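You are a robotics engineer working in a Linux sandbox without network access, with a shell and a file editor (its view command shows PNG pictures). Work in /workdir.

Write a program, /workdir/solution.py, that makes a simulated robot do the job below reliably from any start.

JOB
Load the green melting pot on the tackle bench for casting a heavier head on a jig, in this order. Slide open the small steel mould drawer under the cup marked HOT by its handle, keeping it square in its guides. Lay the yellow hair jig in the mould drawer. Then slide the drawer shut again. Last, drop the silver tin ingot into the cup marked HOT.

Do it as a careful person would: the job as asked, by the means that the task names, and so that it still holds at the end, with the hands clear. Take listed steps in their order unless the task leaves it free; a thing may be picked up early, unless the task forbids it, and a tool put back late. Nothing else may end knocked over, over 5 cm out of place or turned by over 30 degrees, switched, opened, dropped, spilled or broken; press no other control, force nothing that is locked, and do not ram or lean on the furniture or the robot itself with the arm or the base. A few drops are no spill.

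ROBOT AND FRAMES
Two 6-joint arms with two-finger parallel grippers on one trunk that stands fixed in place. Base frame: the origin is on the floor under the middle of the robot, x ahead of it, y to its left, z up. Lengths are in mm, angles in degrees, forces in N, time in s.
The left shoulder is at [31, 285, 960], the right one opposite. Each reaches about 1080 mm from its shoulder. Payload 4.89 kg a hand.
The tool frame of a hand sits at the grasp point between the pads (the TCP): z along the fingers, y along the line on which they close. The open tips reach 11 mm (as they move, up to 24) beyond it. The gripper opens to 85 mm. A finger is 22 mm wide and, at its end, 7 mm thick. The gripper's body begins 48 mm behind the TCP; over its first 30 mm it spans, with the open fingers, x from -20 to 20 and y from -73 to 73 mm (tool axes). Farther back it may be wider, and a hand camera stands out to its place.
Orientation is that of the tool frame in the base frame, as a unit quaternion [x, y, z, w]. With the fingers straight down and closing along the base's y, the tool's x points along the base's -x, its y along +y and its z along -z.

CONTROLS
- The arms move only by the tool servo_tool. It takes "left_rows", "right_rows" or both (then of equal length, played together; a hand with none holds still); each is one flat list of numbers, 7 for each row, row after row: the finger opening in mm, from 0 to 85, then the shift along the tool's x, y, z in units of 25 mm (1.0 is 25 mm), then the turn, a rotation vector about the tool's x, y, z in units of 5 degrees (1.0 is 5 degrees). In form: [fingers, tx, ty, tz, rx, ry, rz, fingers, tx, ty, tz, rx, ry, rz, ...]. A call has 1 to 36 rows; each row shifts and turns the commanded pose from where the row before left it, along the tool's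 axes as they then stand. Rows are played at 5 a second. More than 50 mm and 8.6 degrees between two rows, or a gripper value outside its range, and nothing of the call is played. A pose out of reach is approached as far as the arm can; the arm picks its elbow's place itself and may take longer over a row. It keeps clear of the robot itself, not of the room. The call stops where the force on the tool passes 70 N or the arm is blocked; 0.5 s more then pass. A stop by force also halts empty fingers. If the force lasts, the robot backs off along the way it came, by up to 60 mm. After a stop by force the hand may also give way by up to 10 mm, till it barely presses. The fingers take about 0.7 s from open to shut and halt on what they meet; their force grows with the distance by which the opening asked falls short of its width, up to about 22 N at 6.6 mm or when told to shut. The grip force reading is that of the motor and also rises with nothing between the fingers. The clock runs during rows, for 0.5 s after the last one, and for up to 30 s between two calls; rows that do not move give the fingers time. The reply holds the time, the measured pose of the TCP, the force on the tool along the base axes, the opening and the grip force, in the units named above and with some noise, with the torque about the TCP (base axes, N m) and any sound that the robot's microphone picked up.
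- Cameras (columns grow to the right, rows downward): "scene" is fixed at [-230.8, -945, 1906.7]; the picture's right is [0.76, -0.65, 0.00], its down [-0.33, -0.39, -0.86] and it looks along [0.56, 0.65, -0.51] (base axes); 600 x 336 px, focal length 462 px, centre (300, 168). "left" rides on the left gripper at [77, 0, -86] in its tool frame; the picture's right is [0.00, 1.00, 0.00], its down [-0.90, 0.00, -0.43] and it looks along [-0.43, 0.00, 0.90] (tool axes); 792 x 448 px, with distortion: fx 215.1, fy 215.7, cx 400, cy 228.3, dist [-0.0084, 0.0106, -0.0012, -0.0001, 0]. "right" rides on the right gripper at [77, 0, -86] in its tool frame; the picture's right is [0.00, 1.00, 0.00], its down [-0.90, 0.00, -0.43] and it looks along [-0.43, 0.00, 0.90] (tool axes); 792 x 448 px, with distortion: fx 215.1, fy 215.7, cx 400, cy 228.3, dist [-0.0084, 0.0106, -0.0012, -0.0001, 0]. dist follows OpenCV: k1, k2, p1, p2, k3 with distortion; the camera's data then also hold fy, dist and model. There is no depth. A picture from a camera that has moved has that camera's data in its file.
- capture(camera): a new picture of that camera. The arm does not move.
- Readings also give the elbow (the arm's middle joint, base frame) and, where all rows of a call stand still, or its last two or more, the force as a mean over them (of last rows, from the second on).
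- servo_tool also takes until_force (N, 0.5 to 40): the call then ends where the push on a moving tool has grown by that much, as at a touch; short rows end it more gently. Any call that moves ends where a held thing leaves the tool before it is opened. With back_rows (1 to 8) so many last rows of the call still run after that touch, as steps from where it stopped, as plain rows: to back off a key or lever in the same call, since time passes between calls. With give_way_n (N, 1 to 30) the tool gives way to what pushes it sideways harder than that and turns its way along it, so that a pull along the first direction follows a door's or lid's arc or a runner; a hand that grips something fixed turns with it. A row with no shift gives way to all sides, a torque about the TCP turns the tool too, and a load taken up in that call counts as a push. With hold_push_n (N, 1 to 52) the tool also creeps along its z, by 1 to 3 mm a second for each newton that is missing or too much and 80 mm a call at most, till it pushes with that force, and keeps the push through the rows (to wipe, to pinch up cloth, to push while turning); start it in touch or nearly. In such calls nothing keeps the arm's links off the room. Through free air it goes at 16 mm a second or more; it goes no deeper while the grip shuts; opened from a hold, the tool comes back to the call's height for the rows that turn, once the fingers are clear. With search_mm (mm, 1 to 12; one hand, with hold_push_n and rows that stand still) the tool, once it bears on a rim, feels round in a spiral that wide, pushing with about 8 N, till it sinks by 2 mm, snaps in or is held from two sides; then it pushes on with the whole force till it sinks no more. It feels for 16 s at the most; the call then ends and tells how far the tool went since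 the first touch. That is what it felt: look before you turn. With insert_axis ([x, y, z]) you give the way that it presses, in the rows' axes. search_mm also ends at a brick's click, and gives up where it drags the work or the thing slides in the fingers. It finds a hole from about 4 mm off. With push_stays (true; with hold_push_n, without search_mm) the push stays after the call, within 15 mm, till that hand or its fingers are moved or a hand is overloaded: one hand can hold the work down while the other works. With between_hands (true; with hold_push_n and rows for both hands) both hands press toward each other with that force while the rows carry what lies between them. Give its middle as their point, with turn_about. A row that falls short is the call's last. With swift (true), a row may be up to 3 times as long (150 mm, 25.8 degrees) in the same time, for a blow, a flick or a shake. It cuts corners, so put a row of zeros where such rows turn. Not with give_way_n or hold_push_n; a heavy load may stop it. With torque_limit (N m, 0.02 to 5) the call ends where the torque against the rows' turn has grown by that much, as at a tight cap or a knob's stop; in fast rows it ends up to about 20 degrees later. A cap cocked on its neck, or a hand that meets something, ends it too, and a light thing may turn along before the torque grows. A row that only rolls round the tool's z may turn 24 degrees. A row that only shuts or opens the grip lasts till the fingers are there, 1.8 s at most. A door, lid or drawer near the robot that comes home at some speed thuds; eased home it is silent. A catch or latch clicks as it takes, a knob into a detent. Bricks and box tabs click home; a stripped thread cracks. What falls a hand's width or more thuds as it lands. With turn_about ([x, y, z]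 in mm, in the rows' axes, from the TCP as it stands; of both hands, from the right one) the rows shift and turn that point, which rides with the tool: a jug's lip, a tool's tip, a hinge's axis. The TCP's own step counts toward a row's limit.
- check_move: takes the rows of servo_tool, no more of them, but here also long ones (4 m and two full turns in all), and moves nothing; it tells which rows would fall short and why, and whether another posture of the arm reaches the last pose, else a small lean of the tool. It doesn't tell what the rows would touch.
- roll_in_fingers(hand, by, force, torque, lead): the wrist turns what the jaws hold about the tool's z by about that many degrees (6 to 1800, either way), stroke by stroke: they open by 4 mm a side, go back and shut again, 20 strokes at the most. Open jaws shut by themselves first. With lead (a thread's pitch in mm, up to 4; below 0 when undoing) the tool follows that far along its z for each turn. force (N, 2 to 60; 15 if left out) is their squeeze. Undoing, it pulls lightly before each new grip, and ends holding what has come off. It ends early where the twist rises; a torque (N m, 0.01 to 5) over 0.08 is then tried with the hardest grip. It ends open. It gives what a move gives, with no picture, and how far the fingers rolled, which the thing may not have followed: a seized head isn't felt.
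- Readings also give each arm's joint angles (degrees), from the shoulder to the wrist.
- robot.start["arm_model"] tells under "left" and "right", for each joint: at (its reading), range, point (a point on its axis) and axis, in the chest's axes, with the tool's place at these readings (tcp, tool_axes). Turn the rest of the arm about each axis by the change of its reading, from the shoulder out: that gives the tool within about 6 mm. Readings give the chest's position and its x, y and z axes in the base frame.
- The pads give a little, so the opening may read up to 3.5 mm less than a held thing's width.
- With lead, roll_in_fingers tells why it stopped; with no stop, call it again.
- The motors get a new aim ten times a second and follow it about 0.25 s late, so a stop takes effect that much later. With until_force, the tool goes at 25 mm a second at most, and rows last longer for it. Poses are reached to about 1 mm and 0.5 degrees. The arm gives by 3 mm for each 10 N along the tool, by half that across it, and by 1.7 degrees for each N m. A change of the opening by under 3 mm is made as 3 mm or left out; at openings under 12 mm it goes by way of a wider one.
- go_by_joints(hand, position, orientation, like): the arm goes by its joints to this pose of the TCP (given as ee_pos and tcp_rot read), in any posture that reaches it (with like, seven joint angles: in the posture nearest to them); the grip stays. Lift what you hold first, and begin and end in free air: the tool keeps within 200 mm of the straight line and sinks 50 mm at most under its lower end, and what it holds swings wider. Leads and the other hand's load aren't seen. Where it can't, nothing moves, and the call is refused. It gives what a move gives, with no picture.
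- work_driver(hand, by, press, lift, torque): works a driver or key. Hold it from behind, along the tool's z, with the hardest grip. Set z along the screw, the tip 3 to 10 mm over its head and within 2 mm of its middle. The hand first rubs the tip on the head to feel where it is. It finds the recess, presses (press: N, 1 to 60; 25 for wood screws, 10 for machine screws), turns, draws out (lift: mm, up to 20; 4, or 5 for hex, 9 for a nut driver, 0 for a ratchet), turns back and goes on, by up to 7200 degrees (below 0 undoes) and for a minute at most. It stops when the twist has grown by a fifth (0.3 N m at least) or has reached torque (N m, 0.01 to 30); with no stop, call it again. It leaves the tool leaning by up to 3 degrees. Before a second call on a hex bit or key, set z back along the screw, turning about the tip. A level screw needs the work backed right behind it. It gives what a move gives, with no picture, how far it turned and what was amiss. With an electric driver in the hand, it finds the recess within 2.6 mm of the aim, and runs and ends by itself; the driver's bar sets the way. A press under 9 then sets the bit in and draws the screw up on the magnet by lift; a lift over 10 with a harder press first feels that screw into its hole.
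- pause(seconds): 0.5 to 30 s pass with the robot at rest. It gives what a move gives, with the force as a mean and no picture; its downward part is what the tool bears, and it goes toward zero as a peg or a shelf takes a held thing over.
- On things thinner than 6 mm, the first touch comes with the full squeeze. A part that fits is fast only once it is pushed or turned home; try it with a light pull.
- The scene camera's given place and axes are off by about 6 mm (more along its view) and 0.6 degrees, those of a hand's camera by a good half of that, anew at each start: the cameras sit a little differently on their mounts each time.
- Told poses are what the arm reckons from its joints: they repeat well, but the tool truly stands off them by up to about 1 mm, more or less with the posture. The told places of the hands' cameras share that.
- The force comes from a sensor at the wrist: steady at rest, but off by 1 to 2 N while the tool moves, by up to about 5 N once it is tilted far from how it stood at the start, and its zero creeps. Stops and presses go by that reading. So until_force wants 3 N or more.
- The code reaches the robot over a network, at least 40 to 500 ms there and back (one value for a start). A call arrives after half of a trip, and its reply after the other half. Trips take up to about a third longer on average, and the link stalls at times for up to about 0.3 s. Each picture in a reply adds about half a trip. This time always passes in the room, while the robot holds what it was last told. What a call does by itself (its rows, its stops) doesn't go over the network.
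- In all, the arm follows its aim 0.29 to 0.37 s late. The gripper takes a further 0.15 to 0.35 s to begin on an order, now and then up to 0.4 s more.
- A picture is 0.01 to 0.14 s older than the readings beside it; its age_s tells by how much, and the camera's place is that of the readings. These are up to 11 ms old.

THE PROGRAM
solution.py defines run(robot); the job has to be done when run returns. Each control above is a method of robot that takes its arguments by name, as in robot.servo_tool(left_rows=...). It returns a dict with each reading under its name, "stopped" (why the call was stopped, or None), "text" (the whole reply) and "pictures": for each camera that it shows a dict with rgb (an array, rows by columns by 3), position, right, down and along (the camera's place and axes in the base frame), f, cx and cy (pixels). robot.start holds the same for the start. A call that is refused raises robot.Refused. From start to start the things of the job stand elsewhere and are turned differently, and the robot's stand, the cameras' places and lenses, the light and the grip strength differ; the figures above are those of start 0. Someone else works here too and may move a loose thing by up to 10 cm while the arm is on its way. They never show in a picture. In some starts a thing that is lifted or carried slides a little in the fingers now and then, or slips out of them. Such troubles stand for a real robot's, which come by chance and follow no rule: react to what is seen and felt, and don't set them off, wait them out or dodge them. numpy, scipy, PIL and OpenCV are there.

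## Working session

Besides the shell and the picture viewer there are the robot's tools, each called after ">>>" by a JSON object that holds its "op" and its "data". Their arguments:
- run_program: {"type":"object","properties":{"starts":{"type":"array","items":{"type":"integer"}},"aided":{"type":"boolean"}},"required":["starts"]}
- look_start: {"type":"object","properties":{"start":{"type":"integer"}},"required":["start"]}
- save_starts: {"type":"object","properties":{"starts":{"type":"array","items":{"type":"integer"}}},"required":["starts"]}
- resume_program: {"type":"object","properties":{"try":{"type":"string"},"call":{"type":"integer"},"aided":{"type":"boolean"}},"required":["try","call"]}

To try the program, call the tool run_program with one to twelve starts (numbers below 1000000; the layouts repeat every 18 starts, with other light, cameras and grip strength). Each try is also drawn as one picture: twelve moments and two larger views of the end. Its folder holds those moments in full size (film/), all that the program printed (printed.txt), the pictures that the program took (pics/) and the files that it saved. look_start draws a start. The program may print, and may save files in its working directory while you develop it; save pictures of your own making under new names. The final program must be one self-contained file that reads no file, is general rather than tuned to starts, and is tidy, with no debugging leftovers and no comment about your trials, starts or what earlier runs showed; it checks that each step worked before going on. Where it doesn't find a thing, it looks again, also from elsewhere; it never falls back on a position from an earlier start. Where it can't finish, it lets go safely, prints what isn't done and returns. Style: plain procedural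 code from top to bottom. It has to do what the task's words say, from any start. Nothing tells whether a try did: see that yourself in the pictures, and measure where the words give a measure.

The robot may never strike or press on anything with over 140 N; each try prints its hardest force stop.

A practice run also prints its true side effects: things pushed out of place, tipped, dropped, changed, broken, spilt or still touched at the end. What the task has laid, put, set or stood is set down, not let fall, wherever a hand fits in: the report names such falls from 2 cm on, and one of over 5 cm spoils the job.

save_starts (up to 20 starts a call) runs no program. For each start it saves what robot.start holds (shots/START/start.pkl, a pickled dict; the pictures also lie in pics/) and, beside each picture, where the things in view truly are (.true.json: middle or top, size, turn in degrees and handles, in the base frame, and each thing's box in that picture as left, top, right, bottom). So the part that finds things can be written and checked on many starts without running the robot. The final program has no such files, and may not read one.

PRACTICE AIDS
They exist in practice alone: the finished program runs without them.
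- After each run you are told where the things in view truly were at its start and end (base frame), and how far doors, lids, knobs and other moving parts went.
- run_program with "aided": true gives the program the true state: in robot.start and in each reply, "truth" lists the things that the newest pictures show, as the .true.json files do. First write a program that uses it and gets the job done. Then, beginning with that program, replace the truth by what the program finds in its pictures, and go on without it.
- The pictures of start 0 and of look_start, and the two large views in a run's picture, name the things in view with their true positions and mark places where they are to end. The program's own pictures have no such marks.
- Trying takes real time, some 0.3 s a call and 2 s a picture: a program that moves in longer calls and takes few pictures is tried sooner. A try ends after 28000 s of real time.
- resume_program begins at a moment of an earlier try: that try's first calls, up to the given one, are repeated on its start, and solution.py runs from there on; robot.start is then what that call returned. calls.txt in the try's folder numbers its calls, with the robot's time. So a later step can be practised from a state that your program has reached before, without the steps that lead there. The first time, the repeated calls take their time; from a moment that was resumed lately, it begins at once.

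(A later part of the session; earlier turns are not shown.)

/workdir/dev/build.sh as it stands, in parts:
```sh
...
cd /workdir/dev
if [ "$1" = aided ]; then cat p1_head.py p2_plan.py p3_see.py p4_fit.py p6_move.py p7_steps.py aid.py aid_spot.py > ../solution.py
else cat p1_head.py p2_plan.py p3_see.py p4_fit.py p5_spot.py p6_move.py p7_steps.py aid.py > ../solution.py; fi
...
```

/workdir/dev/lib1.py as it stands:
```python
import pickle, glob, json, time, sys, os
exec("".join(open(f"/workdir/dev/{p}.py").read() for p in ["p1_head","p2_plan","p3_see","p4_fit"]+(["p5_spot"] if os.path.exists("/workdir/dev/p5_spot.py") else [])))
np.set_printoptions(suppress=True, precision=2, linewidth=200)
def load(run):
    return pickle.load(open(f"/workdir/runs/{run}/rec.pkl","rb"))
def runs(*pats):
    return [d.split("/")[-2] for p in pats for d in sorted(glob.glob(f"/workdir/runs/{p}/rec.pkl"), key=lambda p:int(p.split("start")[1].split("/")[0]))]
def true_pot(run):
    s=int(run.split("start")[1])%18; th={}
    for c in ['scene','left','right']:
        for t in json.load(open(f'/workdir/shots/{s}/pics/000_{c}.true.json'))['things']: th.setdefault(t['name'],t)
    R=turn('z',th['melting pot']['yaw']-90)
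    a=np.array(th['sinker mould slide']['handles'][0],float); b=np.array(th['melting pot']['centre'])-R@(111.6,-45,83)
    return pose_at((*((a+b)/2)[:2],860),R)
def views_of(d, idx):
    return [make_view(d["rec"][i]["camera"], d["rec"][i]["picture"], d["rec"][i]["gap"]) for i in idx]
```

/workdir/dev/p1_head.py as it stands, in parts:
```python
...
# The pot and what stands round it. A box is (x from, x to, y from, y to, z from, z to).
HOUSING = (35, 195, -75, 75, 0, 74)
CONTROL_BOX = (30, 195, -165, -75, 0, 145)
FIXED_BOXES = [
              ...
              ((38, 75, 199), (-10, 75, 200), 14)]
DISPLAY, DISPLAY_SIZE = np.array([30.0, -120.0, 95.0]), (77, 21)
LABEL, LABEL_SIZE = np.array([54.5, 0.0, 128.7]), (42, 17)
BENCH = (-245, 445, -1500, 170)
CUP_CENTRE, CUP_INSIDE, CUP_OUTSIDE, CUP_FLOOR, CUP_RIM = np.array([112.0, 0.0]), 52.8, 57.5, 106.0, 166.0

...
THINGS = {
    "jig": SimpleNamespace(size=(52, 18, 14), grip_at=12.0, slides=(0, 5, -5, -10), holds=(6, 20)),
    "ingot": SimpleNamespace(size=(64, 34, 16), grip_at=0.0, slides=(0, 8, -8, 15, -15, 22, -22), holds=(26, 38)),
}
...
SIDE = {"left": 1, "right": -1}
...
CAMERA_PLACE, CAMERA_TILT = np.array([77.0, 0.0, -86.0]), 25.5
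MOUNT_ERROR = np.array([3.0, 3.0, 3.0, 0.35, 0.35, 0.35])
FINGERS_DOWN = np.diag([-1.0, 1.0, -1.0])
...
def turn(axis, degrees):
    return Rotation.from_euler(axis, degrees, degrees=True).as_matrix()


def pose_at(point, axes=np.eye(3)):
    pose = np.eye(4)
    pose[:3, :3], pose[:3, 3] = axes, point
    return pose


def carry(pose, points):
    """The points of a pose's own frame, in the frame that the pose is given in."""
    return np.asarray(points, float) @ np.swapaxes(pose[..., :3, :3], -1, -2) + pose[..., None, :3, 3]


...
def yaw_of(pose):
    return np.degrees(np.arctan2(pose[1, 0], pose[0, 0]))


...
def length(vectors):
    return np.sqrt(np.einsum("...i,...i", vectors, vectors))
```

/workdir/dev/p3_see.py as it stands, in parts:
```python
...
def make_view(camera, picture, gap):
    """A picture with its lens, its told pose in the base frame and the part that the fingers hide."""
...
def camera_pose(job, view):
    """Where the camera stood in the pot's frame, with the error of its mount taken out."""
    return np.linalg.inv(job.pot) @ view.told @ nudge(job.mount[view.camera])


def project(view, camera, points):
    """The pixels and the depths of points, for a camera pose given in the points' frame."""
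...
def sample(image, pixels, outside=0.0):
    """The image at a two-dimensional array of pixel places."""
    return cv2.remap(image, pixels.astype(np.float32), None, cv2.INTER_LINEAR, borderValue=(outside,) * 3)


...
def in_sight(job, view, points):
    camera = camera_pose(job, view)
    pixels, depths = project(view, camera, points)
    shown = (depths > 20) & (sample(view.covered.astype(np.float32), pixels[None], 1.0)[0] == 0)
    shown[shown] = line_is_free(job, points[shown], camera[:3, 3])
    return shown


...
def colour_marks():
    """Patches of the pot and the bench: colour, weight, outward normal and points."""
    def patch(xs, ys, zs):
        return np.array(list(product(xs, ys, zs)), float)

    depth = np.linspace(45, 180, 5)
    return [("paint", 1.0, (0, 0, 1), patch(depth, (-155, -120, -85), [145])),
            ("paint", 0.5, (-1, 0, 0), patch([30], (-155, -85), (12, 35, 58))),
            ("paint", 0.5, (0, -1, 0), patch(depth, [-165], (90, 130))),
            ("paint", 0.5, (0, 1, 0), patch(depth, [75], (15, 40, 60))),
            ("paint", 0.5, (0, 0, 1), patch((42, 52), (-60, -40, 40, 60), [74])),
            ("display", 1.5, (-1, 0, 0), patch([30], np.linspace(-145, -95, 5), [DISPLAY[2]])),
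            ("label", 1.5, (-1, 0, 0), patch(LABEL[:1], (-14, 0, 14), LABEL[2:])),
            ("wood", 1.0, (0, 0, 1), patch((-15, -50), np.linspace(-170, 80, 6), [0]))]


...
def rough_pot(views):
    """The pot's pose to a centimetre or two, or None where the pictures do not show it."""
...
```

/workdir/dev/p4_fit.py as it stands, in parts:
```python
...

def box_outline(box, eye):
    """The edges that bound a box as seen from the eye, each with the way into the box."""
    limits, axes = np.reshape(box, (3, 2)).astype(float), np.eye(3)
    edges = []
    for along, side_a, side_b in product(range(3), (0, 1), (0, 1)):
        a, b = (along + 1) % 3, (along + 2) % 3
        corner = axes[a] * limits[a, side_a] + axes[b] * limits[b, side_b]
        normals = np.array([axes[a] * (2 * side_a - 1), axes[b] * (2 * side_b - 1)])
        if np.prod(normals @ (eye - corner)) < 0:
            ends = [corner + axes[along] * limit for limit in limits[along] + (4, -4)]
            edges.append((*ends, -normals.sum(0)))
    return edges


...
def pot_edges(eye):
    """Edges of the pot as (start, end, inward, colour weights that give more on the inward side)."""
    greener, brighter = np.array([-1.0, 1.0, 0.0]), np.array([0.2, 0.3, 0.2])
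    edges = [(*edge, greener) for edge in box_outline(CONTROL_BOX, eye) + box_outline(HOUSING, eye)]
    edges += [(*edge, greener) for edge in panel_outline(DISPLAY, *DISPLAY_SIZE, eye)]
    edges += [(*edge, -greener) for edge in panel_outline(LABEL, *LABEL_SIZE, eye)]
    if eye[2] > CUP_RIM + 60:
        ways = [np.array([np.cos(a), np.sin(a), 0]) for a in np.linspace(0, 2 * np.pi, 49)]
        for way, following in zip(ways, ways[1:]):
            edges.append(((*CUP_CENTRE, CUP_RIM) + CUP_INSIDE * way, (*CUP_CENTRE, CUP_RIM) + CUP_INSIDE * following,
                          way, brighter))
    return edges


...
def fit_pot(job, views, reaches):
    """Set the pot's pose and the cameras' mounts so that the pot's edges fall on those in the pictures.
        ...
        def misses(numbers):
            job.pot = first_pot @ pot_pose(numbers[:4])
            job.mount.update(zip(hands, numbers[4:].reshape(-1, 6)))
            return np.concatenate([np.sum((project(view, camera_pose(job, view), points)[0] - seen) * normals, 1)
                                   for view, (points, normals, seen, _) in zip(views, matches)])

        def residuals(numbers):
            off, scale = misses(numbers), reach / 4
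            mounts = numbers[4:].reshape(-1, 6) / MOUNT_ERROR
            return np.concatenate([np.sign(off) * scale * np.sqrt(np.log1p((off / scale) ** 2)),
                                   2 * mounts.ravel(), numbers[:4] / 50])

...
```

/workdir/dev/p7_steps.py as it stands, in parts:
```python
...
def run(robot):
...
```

```bash
cd /workdir/dev; python3 - <<'E'
s=open('p1_head.py').read()
s=s.replace("HOUSING = (35, 195, -75, 75, 0, 74)","HOUSING = (35, 194, -75, 74.7, 0, 74.6)")
s=s.replace("CONTROL_BOX = (30, 195, -165, -75, 0, 145)","CONTROL_BOX, CONTROL_BOX_ROUNDING = (30, 193.5, -164, -75.5, 0, 150), 4.0")
s=s.replace("np.array([30.0, -120.0, 95.0]), (77, 21)","np.array([27.5, -119.5, 100.3]), (77.3, 18.5)")
s=s.replace("np.array([54.5, 0.0, 128.7]), (42, 17)","np.array([53.3, 0.4, 131.0]), (41.4, 20.2)")
s=s.replace("np.array([112.0, 0.0]), 52.8, 57.5, 106.0, 166.0","np.array([113.0, 0.0]), 53.2, 58.0, 106.0, 167.0")
s=s.replace("BENCH = (-245, 445, -1500, 170)","BENCH, BENCH_HEIGHT = (-245, 445, -1500, 170), 860.0")
s=s.replace("np.array([3.0, 3.0, 3.0, 0.35, 0.35, 0.35])","np.array([1.8, 1.8, 4.5, 0.25, 0.25, 0.25])")
open('p1_head.py','w').write(s)
s=open('p3_see.py').read()
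s=s.replace("(-155, -120, -85), [145])","(-155, -120, -85), [150])")
open('p3_see.py','w').write(s)
s=open('p4_fit.py').read()
s=s.replace('''def box_outline(box, eye):''','''def box_outline(box, rounding, eye):''')
s=s.replace('''            ends = [corner + axes[along] * limit for limit in limits[along] + (4, -4)]
''','''            outward = np.cross(axes[along], eye - corner)
            outward *= np.sign(outward @ normals.sum(0)) / length(outward)
            corner += rounding * (outward - normals.sum(0))
            ends = [corner + axes[along] * limit for limit in limits[along] + (6, -6)]
''')
s=s.replace('''    edges = [(*edge, greener) for edge in box_outline(CONTROL_BOX, eye) + box_outline(HOUSING, eye)]
''','''    edges = [(*edge, greener) for edge in box_outline(CONTROL_BOX, CONTROL_BOX_ROUNDING, eye)]
    edges += [(*edge, greener) for edge in box_outline(HOUSING, 0, eye)]
''')
s=s.replace('''            off, scale = misses(numbers), reach / 4
            mounts = numbers[4:].reshape(-1, 6) / MOUNT_ERROR
''','''            off, scale = misses(numbers), reach / 4
            mounts = numbers[4:].reshape(-1, 6) / MOUNT_ERROR
            height = ZW * np.arctan((job.pot[2, 3] - BENCH_HEIGHT) / 5)
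''')
s=s.replace("2 * mounts.ravel(), numbers[:4] / 50])","MW * mounts.ravel(), [height], numbers[:4] / 50])")
open('p4_fit.py','w').write(s)
E
cat > off5.py <<'E'
exec(open('lib1.py').read())
R=runs("007_*","008_*","009_*"); MM=pickle.load(open('mounts.pkl','rb'))
out={}
for r in R:
    d=load(r); V=views_of(d,range(5)); T=true_pot(r)
    rough=rough_pot([make_view(c,p,85) for c,p in d["start"]["pictures"].items()]+V[:2])
    for ZW,MW in [(0,1),(0,2),(20,1),(20,2)]:
        job=SimpleNamespace(pot=rough,mount={h:np.zeros(6) for h in SIDE},travel=0)
        q0=fit_pot(job,V[:2],(12,8,5,3)); q=fit_pot(job,V,(6,4,3)); e=np.linalg.inv(T)@job.pot
        out.setdefault((ZW,MW),[]).append([*e[:3,3],yaw_of(e),q0,q])
for k,v in out.items():
    v=np.array(v); print(k,"mean",v.mean(0),"sd",v.std(0),"max",abs(v).max(0)[:4],"minq",v.min(0)[4:])
E
time python3 off5.py
```

```text
(0, 1) mean [ 0.01 -0.05  0.14 -0.01  0.8   0.79] sd [0.67 0.97 0.94 0.14 0.03 0.03] max [1.34 2.13 1.87 0.29] minq [0.75 0.73]
(0, 2) mean [-0.   -0.18 -0.38  0.01  0.8   0.79] sd [0.68 0.97 1.28 0.15 0.03 0.03] max [1.47 2.32 3.17 0.32] minq [0.75 0.73]
(20, 1) mean [ 0.01 -0.07  0.   -0.01  0.8   0.79] sd [0.69 0.99 0.04 0.13 0.03 0.03] max [1.4  2.14 0.08 0.31] minq [0.75 0.73]
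(20, 2) mean [-0.05 -0.16 -0.02  0.01  0.8   0.79] sd [0.69 0.99 0.08 0.15 0.03 0.03] max [1.54 2.21 0.17 0.33] minq [0.75 0.73]
real	1m8.169s
user	1m36.170s
sys	0m0.352s
```

```bash
cd /workdir/dev; python3 - <<'E'
s=open('p4_fit.py').read()
s=s.replace("            height = ZW * np.arctan((job.pot[2, 3] - BENCH_HEIGHT) / 5)\n","")
s=s.replace("MW * mounts.ravel(), [height], numbers[:4] / 50])","mounts.ravel(), numbers[:4] / 50])")
open('p4_fit.py','w').write(s)
s=open('p1_head.py').read()
s=s.replace("BENCH, BENCH_HEIGHT = (-245, 445, -1500, 170), 860.0","BENCH = (-245, 445, -1500, 170)")
open('p1_head.py','w').write(s)
E
cat >> lib1.py <<'E'
KEY={"jig":"hair jig","ingot":"tin ingot"}
def job_of(run,d):
    f=f"/workdir/runs/{run}/fit.pkl"
    if not os.path.exists(f):
        job=SimpleNamespace(pot=d["pot"],mount={h:np.zeros(6) for h in SIDE},travel=0)
        if int(run[:3])<10: fit_pot(job,views_of(d,range(5)),(12,8,5,3,3))
        else: job.mount=d["mount"]
        pickle.dump((job.pot,job.mount),open(f,"wb"))
    pot,mount=pickle.load(open(f,"rb"))
    return SimpleNamespace(pot=pot,mount=mount,travel=0,things={},load=None)
def true_thing(job,e,name,known=False):
    t=e["known"].get(KEY[name]) if known else next((t for t in e["truth"] or [] if t["name"]==KEY[name]),None)
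    return None if t is None else np.linalg.inv(job.pot)@pose_at(t["centre"],turn("z",t["yaw"]))
def crop(job,v,pose,z,W=110,H=70,res=1.0):
    g=np.stack(np.meshgrid(np.arange(-W/2,W/2,res),-np.arange(-H/2,H/2,res)),-1); P=np.concatenate([g,0*g[...,:1]],-1).reshape(-1,3)
    P=carry(pose,P);P[:,2]=z
    return sample(v.rgb,project(v,camera_pose(job,v),P)[0].reshape(*g.shape))
def sheet(rows,out,scale=1):
    n=max(map(len,rows)); z=0*rows[0][0]
    im=np.vstack([np.hstack(r+[z]*(n-len(r))) for r in rows]).clip(0,255).astype(np.uint8)
    cv2.imwrite(out,cv2.resize(im[...,::-1],None,fx=scale,fy=scale,interpolation=cv2.INTER_CUBIC))
E
cat > off6.py <<'E'
exec(open('lib1.py').read())
rows={"jig":[],"ingot":[]}
for r in runs("007_*","008_*","009_*"):
    d=load(r); job=job_of(r,d)
    for name,z in [("jig",7),("ingot",16)]:
        row=[]
        for i,e in enumerate(d["rec"]):
            T=true_thing(job,e,name)
            if T is None or e["load"] or i<2 or T[2,3]>120: continue
            if i>4 and (name=="jig")==("drop_ingot" in e["where"]): continue
            if e["gap"]<36 and i>4 and T[2,3]<12: continue
            row.append(crop(job,views_of(d,[i])[0],T,z+T[2,3]-THINGS[name].size[2]/2,100,64))
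        rows[name].append(row[:3]+row[3:][-4:])
for name in rows:
    R=rows[name]; R=[x+[0*x[0]]*(7-len(x)) for x in R]
    sheet([a+b for a,b in zip(R[:9],R[9:])],f"/tmp/{name}.png",1.35)
E
python3 off6.py
```

```text
(no output)
```

View /tmp/jig.png

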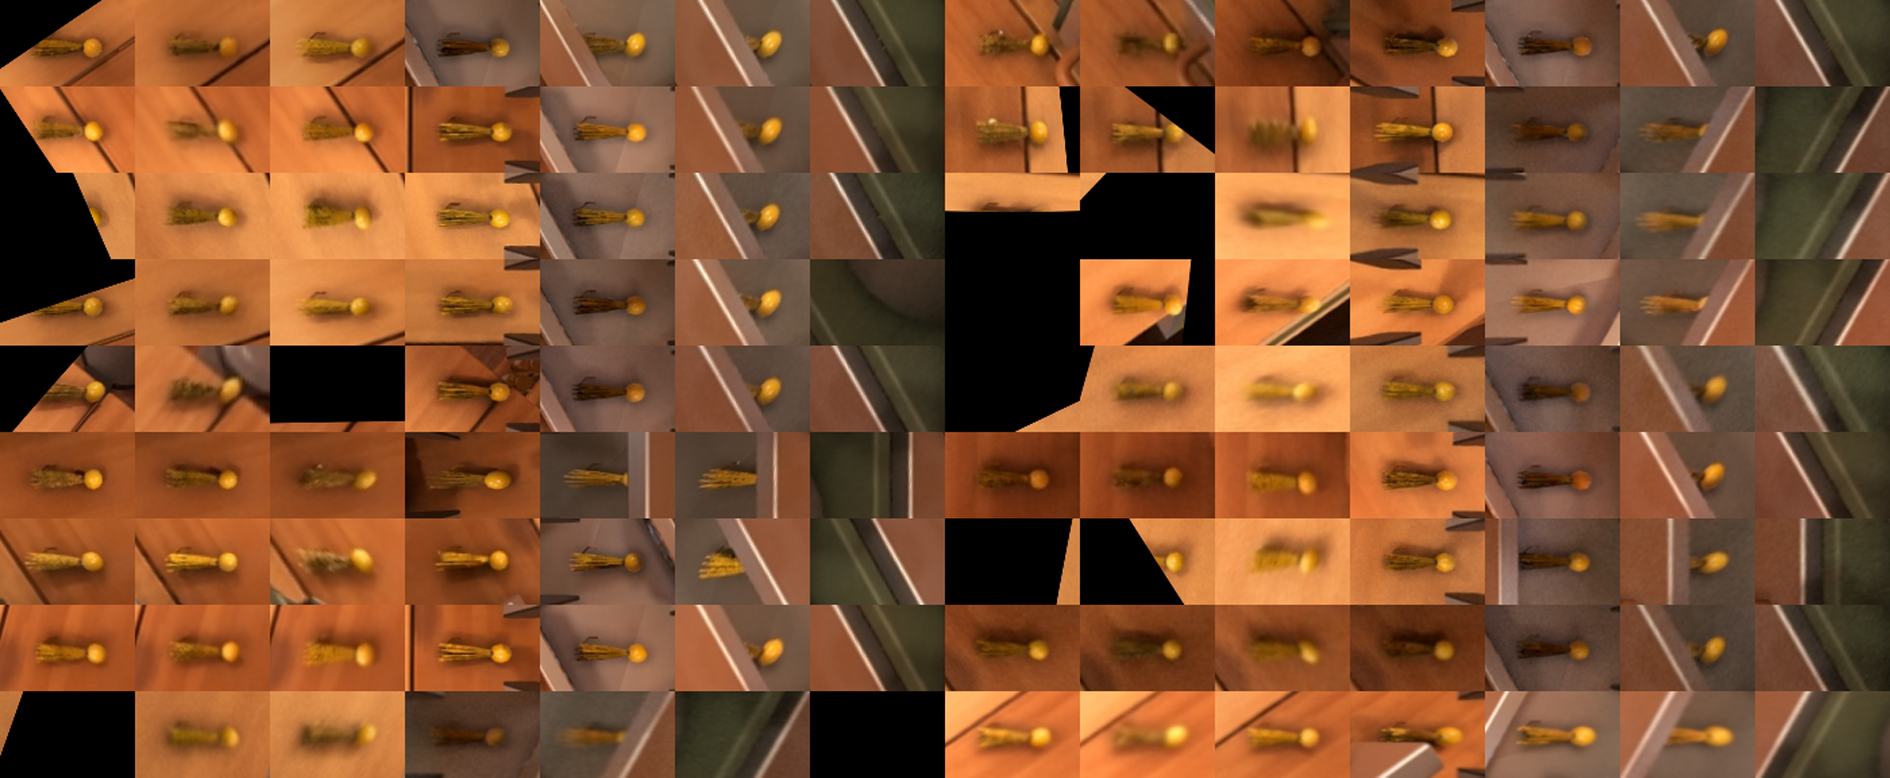

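View /tmp/ingot.png

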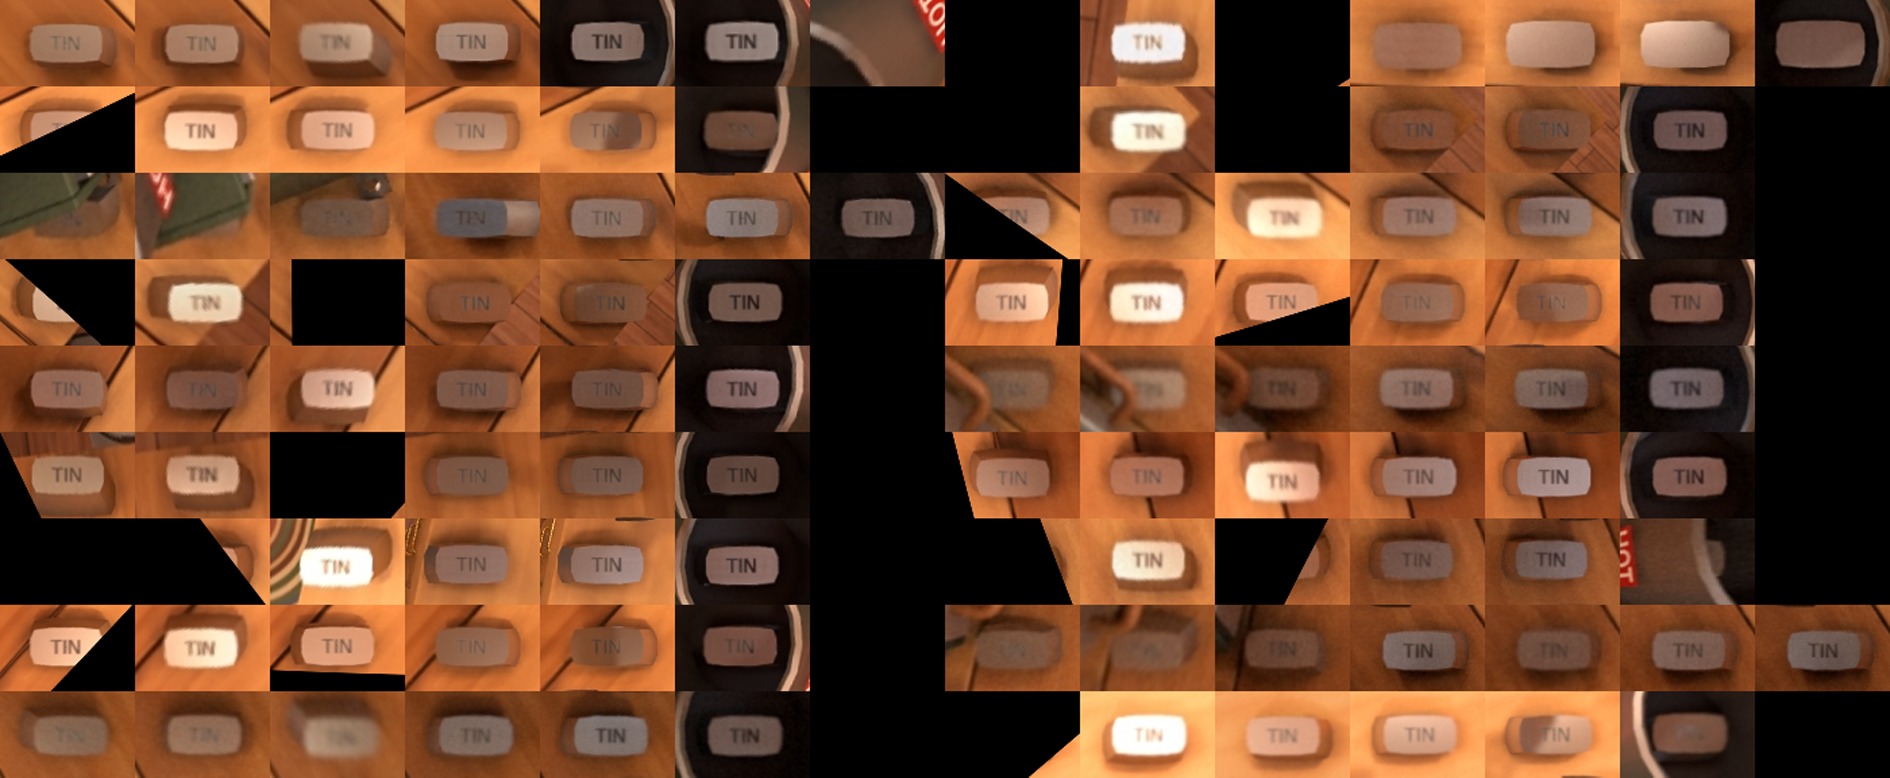

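```bash
cd /workdir/dev; cat > off7.py <<'E'
exec(open('lib1.py').read())
import matplotlib; matplotlib.use("Agg"); import matplotlib.pyplot as plt
out={}
def col(job,v,T,pts,z):
    P=carry(T,[(x,y,0) for x,y in pts]);P[:,2]=z; ok=in_sight(job,v,P)
    if ok.mean()<0.9: return None
    return np.median(np.log(sample(v.rgb,project(v,camera_pose(job,v),P)[0][None])[0]+6),0)
for r in runs("007_*","008_*","009_*"):
    d=load(r); job=job_of(r,d)
    for i,e in enumerate(d["rec"]):
        if e["load"] or i<2: continue
        job.travel=e["travel"]; v=views_of(d,[i])[0]
        T=true_thing(job,e,"jig")
        if T is not None and T[2,3]<26:
            z=T[2,3]; k="tray" if z>15 else "bench"
            o=col(job,v,T,[(x,y) for x in range(-25,26,5) for y in (-14,14)],z)
            for part,pts in [("head",[(19+x,y) for x in (-3,0,3) for y in (-3,0,3)]),("hair",[(x,y) for x in range(-20,6,3) for y in (-2,0,2)])]:
                c=col(job,v,T,pts,z)
                if c is not None and o is not None: out.setdefault(part+k,[]).append((c,o))
        T=true_thing(job,e,"ingot")
        if T is not None and (T[2,3]<12 or abs(T[2,3]-114)<3):
            z=T[2,3]+8;k="cup" if z>50 else "bench"
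            o=col(job,v,T,[(x,y) for x in range(-20,21,5) for y in (-20,20)]+[(x,y) for x in (-33,33) for y in (-8,0,8)],z); c=col(job,v,T,[(x,y) for x in range(-20,21,5) for y in (-10,10)],z)
            if c is not None and o is not None: out.setdefault("ingot"+k,[]).append((c,o))
fig,ax=plt.subplots(1,3,figsize=(17,6))
for k,v in out.items():
    v=np.array(v); D=v[:,0]-v[:,1]
    ax[0].plot(D[:,1]-D[:,0],D[:,2]-D[:,1],".",label=k); ax[1].plot(D[:,2]-D[:,0],D[:,1],".")
    ax[2].plot(v[:,0,1]-v[:,0,0],v[:,0,2]-v[:,0,1],".")
    if "bench" in k: ax[2].plot(v[:,1,1]-v[:,1,0],v[:,1,2]-v[:,1,1],"k.",ms=2)
ax[0].legend();[a.grid() for a in ax];ax[0].set(xlabel="d g/r",ylabel="d b/g");ax[1].set(xlabel="d b/r",ylabel="d g");ax[2].set(xlabel="g/r",ylabel="b/g");plt.tight_layout();plt.savefig("/tmp/a.png",dpi=90)
E
python3 off7.py
```

```text
Traceback (most recent call last):
  File "/workdir/dev/off7.py", line 2, in <module>
    import matplotlib; matplotlib.use("Agg"); import matplotlib.pyplot as plt
    ^^^^^^^^^^^^^^^^^
ModuleNotFoundError: No module named 'matplotlib'
```

View /tmp/a.png

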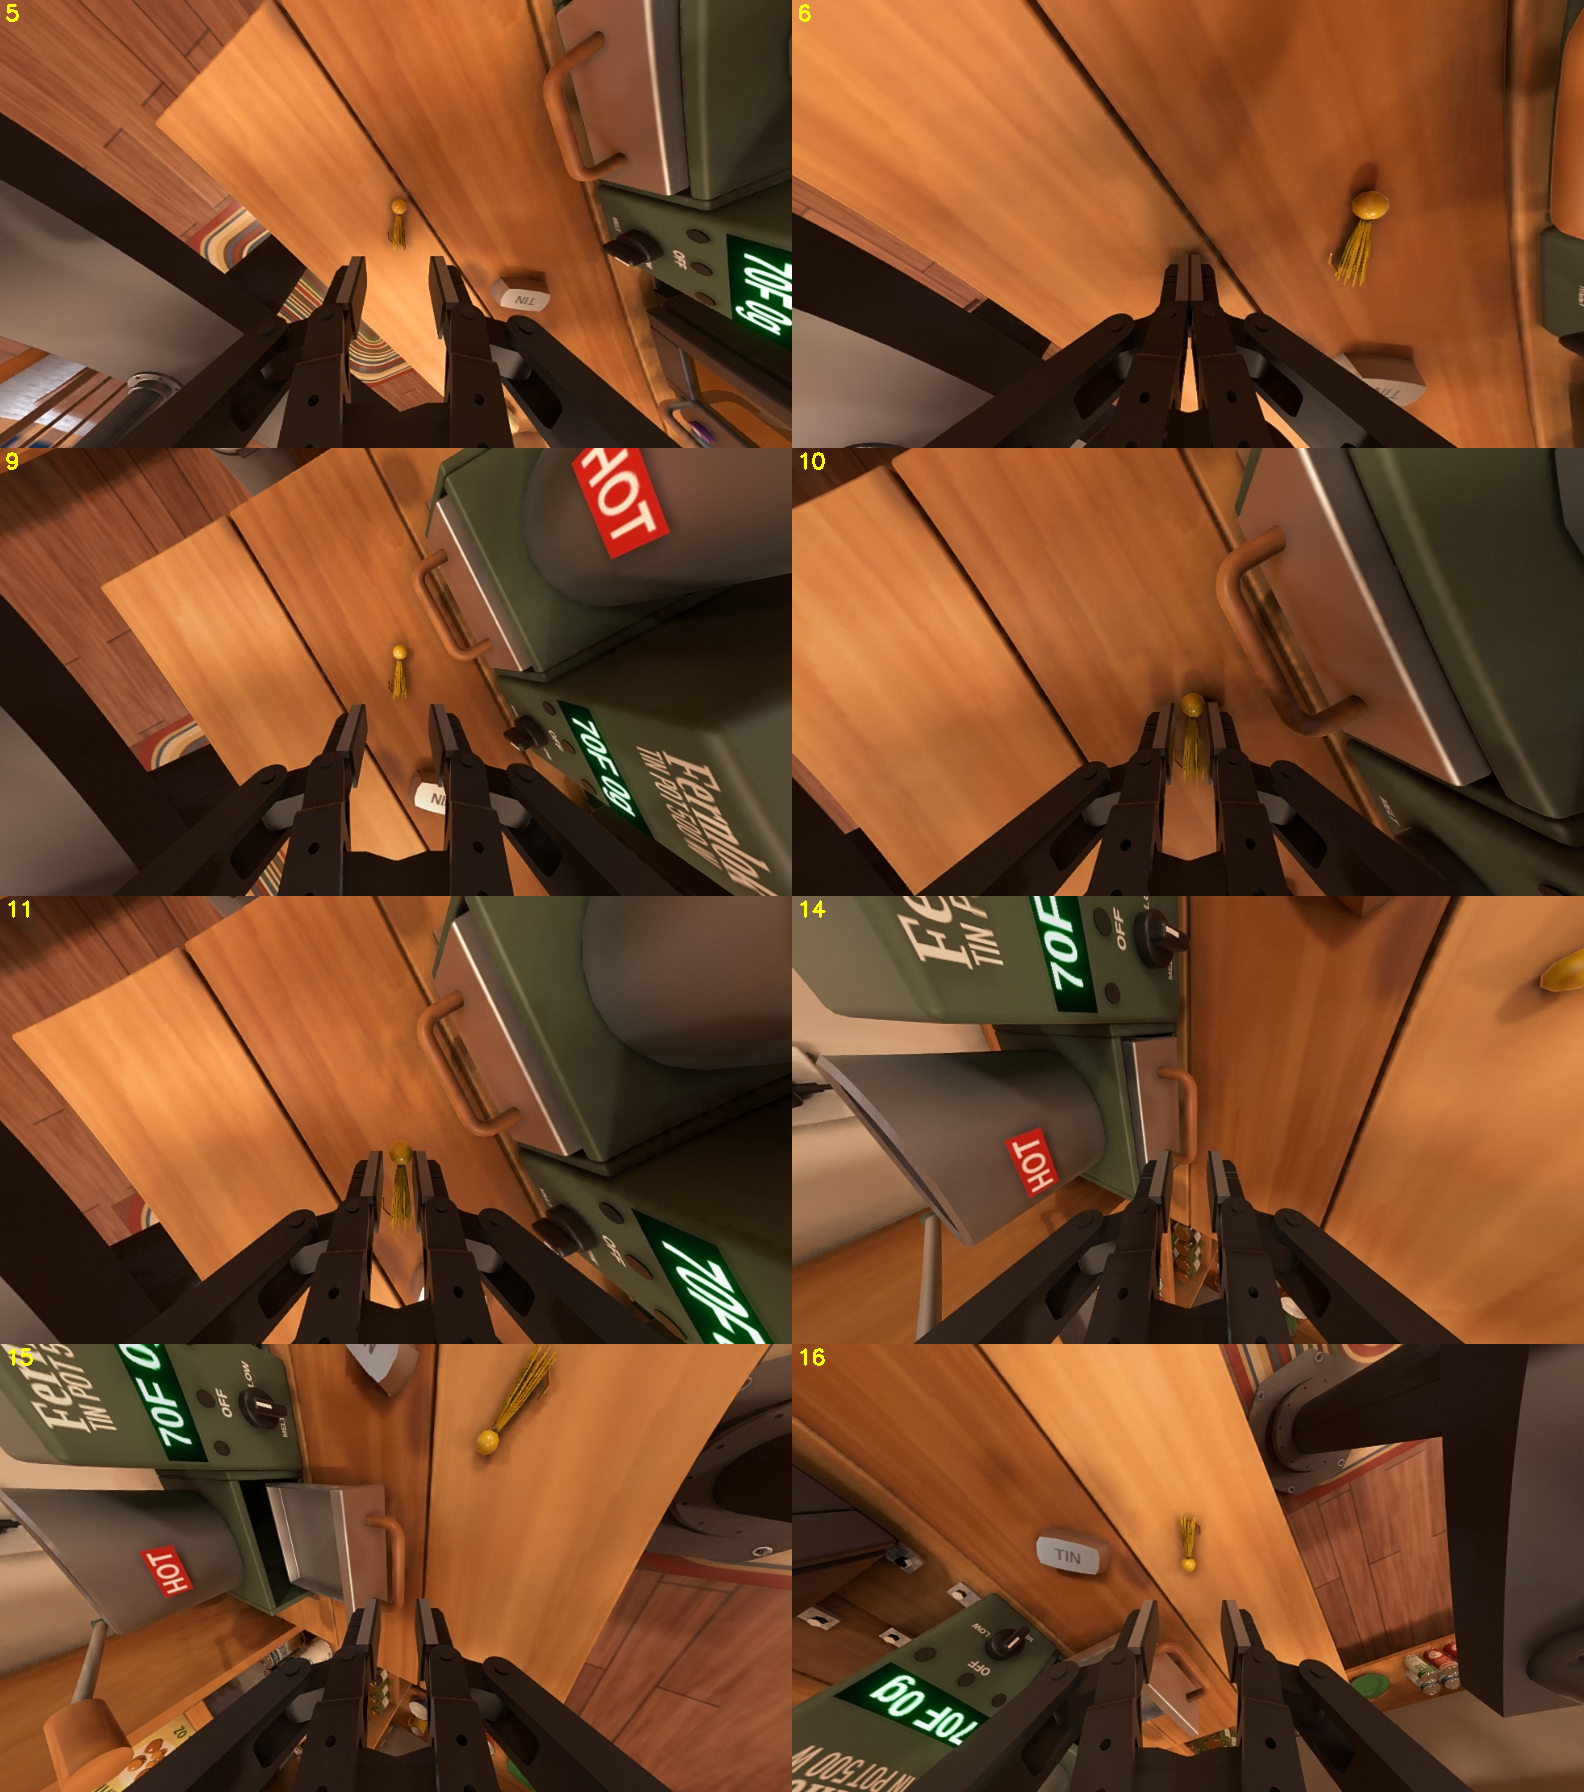

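```bash
cd /workdir/dev; python3 - <<'E'
s=open('off7.py').read()
s=s.replace('import matplotlib; matplotlib.use("Agg"); import matplotlib.pyplot as plt\n','')
s=s[:s.index("fig,ax")]+'''
pickle.dump(out,open("/tmp/cols.pkl","wb"))
q=[0,2,10,50,90,100]
for k,v in out.items():
    v=np.array(v); D=v[:,0]-v[:,1]; print(k,len(v))
    for n,w in [("g/r",(-1,1,0)),("b/g",(0,-1,1)),("b/r",(-1,0,1)),("g",(0,1,0)),("yel",(-.65,1,-.35))]: print("  ",n,"step",np.percentile(D@w,q),"abs",np.percentile(v[:,0]@w,q[::2]+[100]),"ground",np.percentile(v[:,1]@w,q[::2]+[100]))
'''
open('off7.py','w').write(s)
E
python3 off7.py
```

```text
ingotbench 138
   g/r step [-0.02  0.07  0.19  0.29  0.47  0.6 ] abs [-0.51 -0.37 -0.1  -0.  ] ground [-0.73 -0.66 -0.49 -0.32]
   b/g step [-0.01  0.22  0.3   0.43  0.59  0.8 ] abs [-0.42 -0.27 -0.07  0.  ] ground [-0.92 -0.73 -0.54 -0.31]
   b/r step [-0.02  0.31  0.53  0.71  1.06  1.32] abs [-0.91 -0.63 -0.19 -0.  ] ground [-1.64 -1.38 -1.06 -0.63]
   g step [-0.23 -0.13 -0.    0.41  0.75  1.  ] abs [3.66 4.43 5.34 5.56] ground [3.4  4.07 4.87 5.09]
   yel step [-0.07 -0.04 -0.01  0.04  0.11  0.18] abs [-0.2  -0.16 -0.02  0.05] ground [-0.28 -0.2  -0.1  -0.05]
headbench 134
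   g/r step [-0.22 -0.03  0.06  0.19  0.29  0.45] abs [-0.62 -0.53 -0.33 -0.18] ground [-0.79 -0.7  -0.48 -0.36]
   b/g step [-1.38 -1.27 -1.07 -0.73 -0.41 -0.1 ] abs [-2.01 -1.78 -1.12 -0.8 ] ground [-0.92 -0.81 -0.6  -0.36]
   b/r step [-1.38 -1.25 -0.89 -0.57 -0.18  0.35] abs [-2.44 -2.25 -1.5  -0.98] ground [-1.69 -1.5  -1.09 -0.72]
   g step [-0.84 -0.27  0.02  0.4   0.76  0.96] abs [4.04 4.64 5.19 5.38] ground [3.84 4.11 4.93 5.19]
   yel step [0.2  0.23 0.26 0.37 0.49 0.59] abs [0.03 0.12 0.33 0.47] ground [-0.24 -0.19 -0.09 -0.07]
hairbench 135
   g/r step [-0.1  -0.03  0.02  0.12  0.22  0.26] abs [-0.66 -0.59 -0.41 -0.35] ground [-0.79 -0.7  -0.48 -0.36]
   b/g step [-1.21 -1.18 -1.05 -0.78 -0.35  0.  ] abs [-2.01 -1.72 -1.03 -0.71] ground [-0.92 -0.81 -0.6  -0.36]
   b/r step [-1.17 -1.15 -0.97 -0.62 -0.19  0.23] abs [-2.45 -2.24 -1.5  -1.12] ground [-1.69 -1.5  -1.09 -0.72]
   g step [-0.72 -0.56 -0.41 -0.11  0.24  0.61] abs [3.63 3.88 4.75 4.98] ground [3.84 4.11 4.93 5.19]
   yel step [0.09 0.14 0.2  0.34 0.43 0.58] abs [-0.02  0.06  0.29  0.42] ground [-0.24 -0.19 -0.09 -0.07]
headtray 17
   g/r step [-0.29 -0.28 -0.26 -0.13 -0.03 -0.02] abs [-0.65 -0.57 -0.37 -0.31] ground [-0.4  -0.37 -0.28 -0.26]
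   b/g step [-1.35 -1.35 -1.29 -1.03 -0.76 -0.74] abs [-1.51 -1.46 -1.   -0.88] ground [-0.31 -0.27 -0.15 -0.13]
   b/r step [-1.49 -1.47 -1.42 -1.18 -0.82 -0.77] abs [-1.97 -1.91 -1.4  -1.36] ground [-0.71 -0.63 -0.43 -0.41]
   g step [-0.19 -0.19 -0.15  0.07  0.38  0.45] abs [4.28 4.3  4.98 5.16] ground [4.13 4.22 4.72 4.81]
   yel step [0.11 0.13 0.16 0.24 0.35 0.45] abs [-0.03  0.    0.21  0.33] ground [-0.17 -0.15 -0.12 -0.11]
hairtray 18
   g/r step [-0.38 -0.38 -0.35 -0.24 -0.1  -0.07] abs [-0.7  -0.69 -0.43 -0.41] ground [-0.4  -0.37 -0.28 -0.26]
   b/g step [-1.42 -1.4  -1.31 -1.14 -0.97 -0.91] abs [-1.68 -1.54 -1.2  -1.14] ground [-0.31 -0.27 -0.15 -0.13]
   b/r step [-1.74 -1.71 -1.59 -1.43 -1.11 -1.01] abs [-2.37 -2.14 -1.67 -1.57] ground [-0.71 -0.63 -0.43 -0.41]
   g step [-1.   -0.98 -0.92 -0.5  -0.03  0.33] abs [3.33 3.53 4.54 4.64] ground [4.11 4.16 4.71 4.81]
   yel step [0.13 0.14 0.17 0.25 0.33 0.36] abs [-0.04  0.02  0.19  0.22] ground [-0.17 -0.15 -0.12 -0.09]
ingotcup 16
   g/r step [0.01 0.03 0.07 0.1  0.24 0.26] abs [-0.39 -0.37 -0.17 -0.13] ground [-0.48 -0.47 -0.3  -0.28]
   b/g step [-0.08 -0.05  0.01  0.06  0.14  0.19] abs [-0.22 -0.17 -0.03  0.03] ground [-0.24 -0.23 -0.06 -0.05]
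   b/r step [-0.07 -0.02  0.09  0.16  0.36  0.41] abs [-0.6  -0.55 -0.19 -0.13] ground [-0.71 -0.69 -0.41 -0.39]
   g step [1.48 1.48 1.57 1.74 1.92 2.09] abs [4.33 4.43 4.74 4.9 ] ground [2.59 2.67 2.99 3.08]
   yel step [0.03 0.03 0.03 0.06 0.12 0.13] abs [-0.19 -0.18 -0.1  -0.06] ground [-0.25 -0.24 -0.16 -0.13]
```

```bash
cd /workdir/dev; cat > off8.py <<'E'
exec(open('lib1.py').read())
for r in runs("007_*","008_*","009_*"):
    d=load(r); job=job_of(r,d); last={}; msg=[]
    for i,e in enumerate(d["rec"]):
        for name in THINGS:
            t=next((t for t in e["truth"] or [] if t["name"]==KEY[name]),None)
            if t is None: continue
            c=np.array(t["centre"])
            if e["load"] and e["load"]["name"]==name:
                p=carry(np.linalg.inv(e["tool"]),[c])[0]-e["load"]["in_tool"][:3,3]; last.pop(name,None)
                if abs(p[0])>2 or abs(p[2])>3.5 or t["tilt"]>3 and t["tilt"]<170: msg.append(f"{name} held {e['where'][1]} {p.round(0)} tilt {t['tilt']}")
            else:
                if name in last and length(c-last[name])>3 and c[2]<875: msg.append(f"{name} moved pic {i} {e['where'][:2]} by {c-last[name]} gap {e['gap']}")
                last[name]=c
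    print(r,*msg,sep="\n    ")
E
python3 off8.py
```

```text
007_start9
    jig moved pic 6 ['KEEPVIEW', 'try_pick'] by [ 91. -22.   0.] gap 0.0
    jig held set_down [1. 0. 1.] tilt 4
008_start0
    ingot held drop_ingot [-0. -0. -1.] tilt 20
    ingot held drop_ingot [ 0. -0. -1.] tilt 20
008_start1
    ingot held try_pick [-1.  1.  2.] tilt 5
    ingot held set_down [-2.  1.  2.] tilt 4
    ingot held drop_ingot [-1.  0. -0.] tilt 10
    ingot held drop_ingot [-1. -0. -0.] tilt 10
008_start2
008_start3
    ingot held drop_ingot [ 0.  0. -1.] tilt 10
    ingot held drop_ingot [ 1.  1. -1.] tilt 10
008_start4
008_start5
    jig moved pic 8 ['KEEPVIEW', 'try_pick'] by [-54.  79.   0.] gap 36.3
008_start6
    ingot held drop_ingot [1. 1. 3.] tilt 10
    ingot held drop_ingot [1. 2. 3.] tilt 10
008_start8
008_start10
009_start7
    ingot held drop_ingot [0. 0. 4.] tilt 0
    ingot held drop_ingot [ 1. -0.  9.] tilt 0
009_start11
009_start12
    jig moved pic 8 ['KEEPVIEW', 'try_pick'] by [13. 50.  0.] gap 36.4
    ingot held drop_ingot [ 1. -0.  6.] tilt 0
009_start13
009_start14
009_start15
    jig moved pic 8 ['KEEPVIEW', 'try_pick'] by [ 1. 58.  0.] gap 36.0
    jig held set_down [-1. -2.  0.] tilt 10
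    ingot held drop_ingot [ 1. -1. -0.] tilt 40
    ingot held drop_ingot [ 0. -2. -0.] tilt 40
009_start16
009_start17
    jig moved pic 6 ['KEEPVIEW', 'try_pick'] by [39. 47.  0.] gap 36.4
    ingot held drop_ingot [-0. -1. -0.] tilt 20
    ingot held drop_ingot [ 1. -1. -1.] tilt 20
```

```bash
cd /workdir/dev; cat > off9.py <<'E'
exec(open('lib1.py').read())
acc={"jig":[],"ingot":[]}
for r in runs("007_*","008_*","009_*"):
    d=load(r); job=job_of(r,d)
    for i,e in enumerate(d["rec"]):
        if e["load"] or e["where"][0]!="try_pick": continue
        for name,z,w in [("jig",7,(-.65,1,-.35)),("ingot",16,(-1,0,1))]:
            T=true_thing(job,e,name)
            if T is None or length(T[:2,3]-(np.linalg.inv(job.pot)@e["tool"])[:2,3])>20 or T[2,3]>12: continue
            f=np.log(crop(job,views_of(d,[i])[0],T,z,90,60,0.5)+6)@np.array(w,np.float32)
            lo,hi=np.median(f),np.median(f[56:64,60:130]); acc[name].append(np.clip((f-lo)/(hi-lo),-0.5,1.5))
for name,a in acc.items():
    m=np.median(a,0); print(name,len(a))
    print(" halfwidth",[(x,round((m[:,int((x+45)*2)]>0.5).sum()/4,1)) for x in range(-28,29,2)])
    row=np.nonzero(m[58:63].mean(0)>0.5)[0]; print(" x",row[0]/2-45,row[-1]/2-45, "ymid",30-np.nonzero(m[:,60:120]>0.5)[0].mean()/2)
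E
python3 off9.py | sed 's/np.float64//g'; grep -h -A4 "^pick jig" ../runs/00[89]_*/log.txt | grep -o "gap 1[0-9.]*" | sort | uniq -c
```

```text
jig 27
 halfwidth [(-28, (0.0)), (-26, (0.0)), (-24, (0.0)), (-22, (5.8)), (-20, (6.2)), (-18, (6.2)), (-16, (6.0)), (-14, (5.8)), (-12, (6.0)), (-10, (5.5)), (-8, (5.2)), (-6, (5.2)), (-4, (5.0)), (-2, (5.0)), (0, (4.5)), (2, (4.2)), (4, (4.0)), (6, (3.5)), (8, (3.2)), (10, (2.8)), (12, (3.8)), (14, (5.5)), (16, (6.8)), (18, (7.0)), (20, (7.0)), (22, (6.2)), (24, (5.0)), (26, (2.8)), (28, (0.0))]
 x -23.0 26.0 ymid -1.281981981981982
ingot 21
 halfwidth [(-28, (0.0)), (-26, (9.0)), (-24, (12.2)), (-22, (13.0)), (-20, (13.2)), (-18, (13.5)), (-16, (13.8)), (-14, (14.2)), (-12, (14.2)), (-10, (14.2)), (-8, (14.5)), (-6, (14.5)), (-4, (14.5)), (-2, (14.5)), (0, (14.5)), (2, (14.5)), (4, (14.2)), (6, (14.5)), (8, (14.5)), (10, (14.5)), (12, (14.2)), (14, (14.0)), (16, (13.8)), (18, (13.5)), (20, (13.2)), (22, (13.0)), (24, (12.0)), (26, (8.0)), (28, (0.0))]
 x -27.0 27.0 ymid -0.14705882352941302
      3 gap 17.8
      8 gap 17.9
     12 gap 18.0
      2 gap 18.1
```

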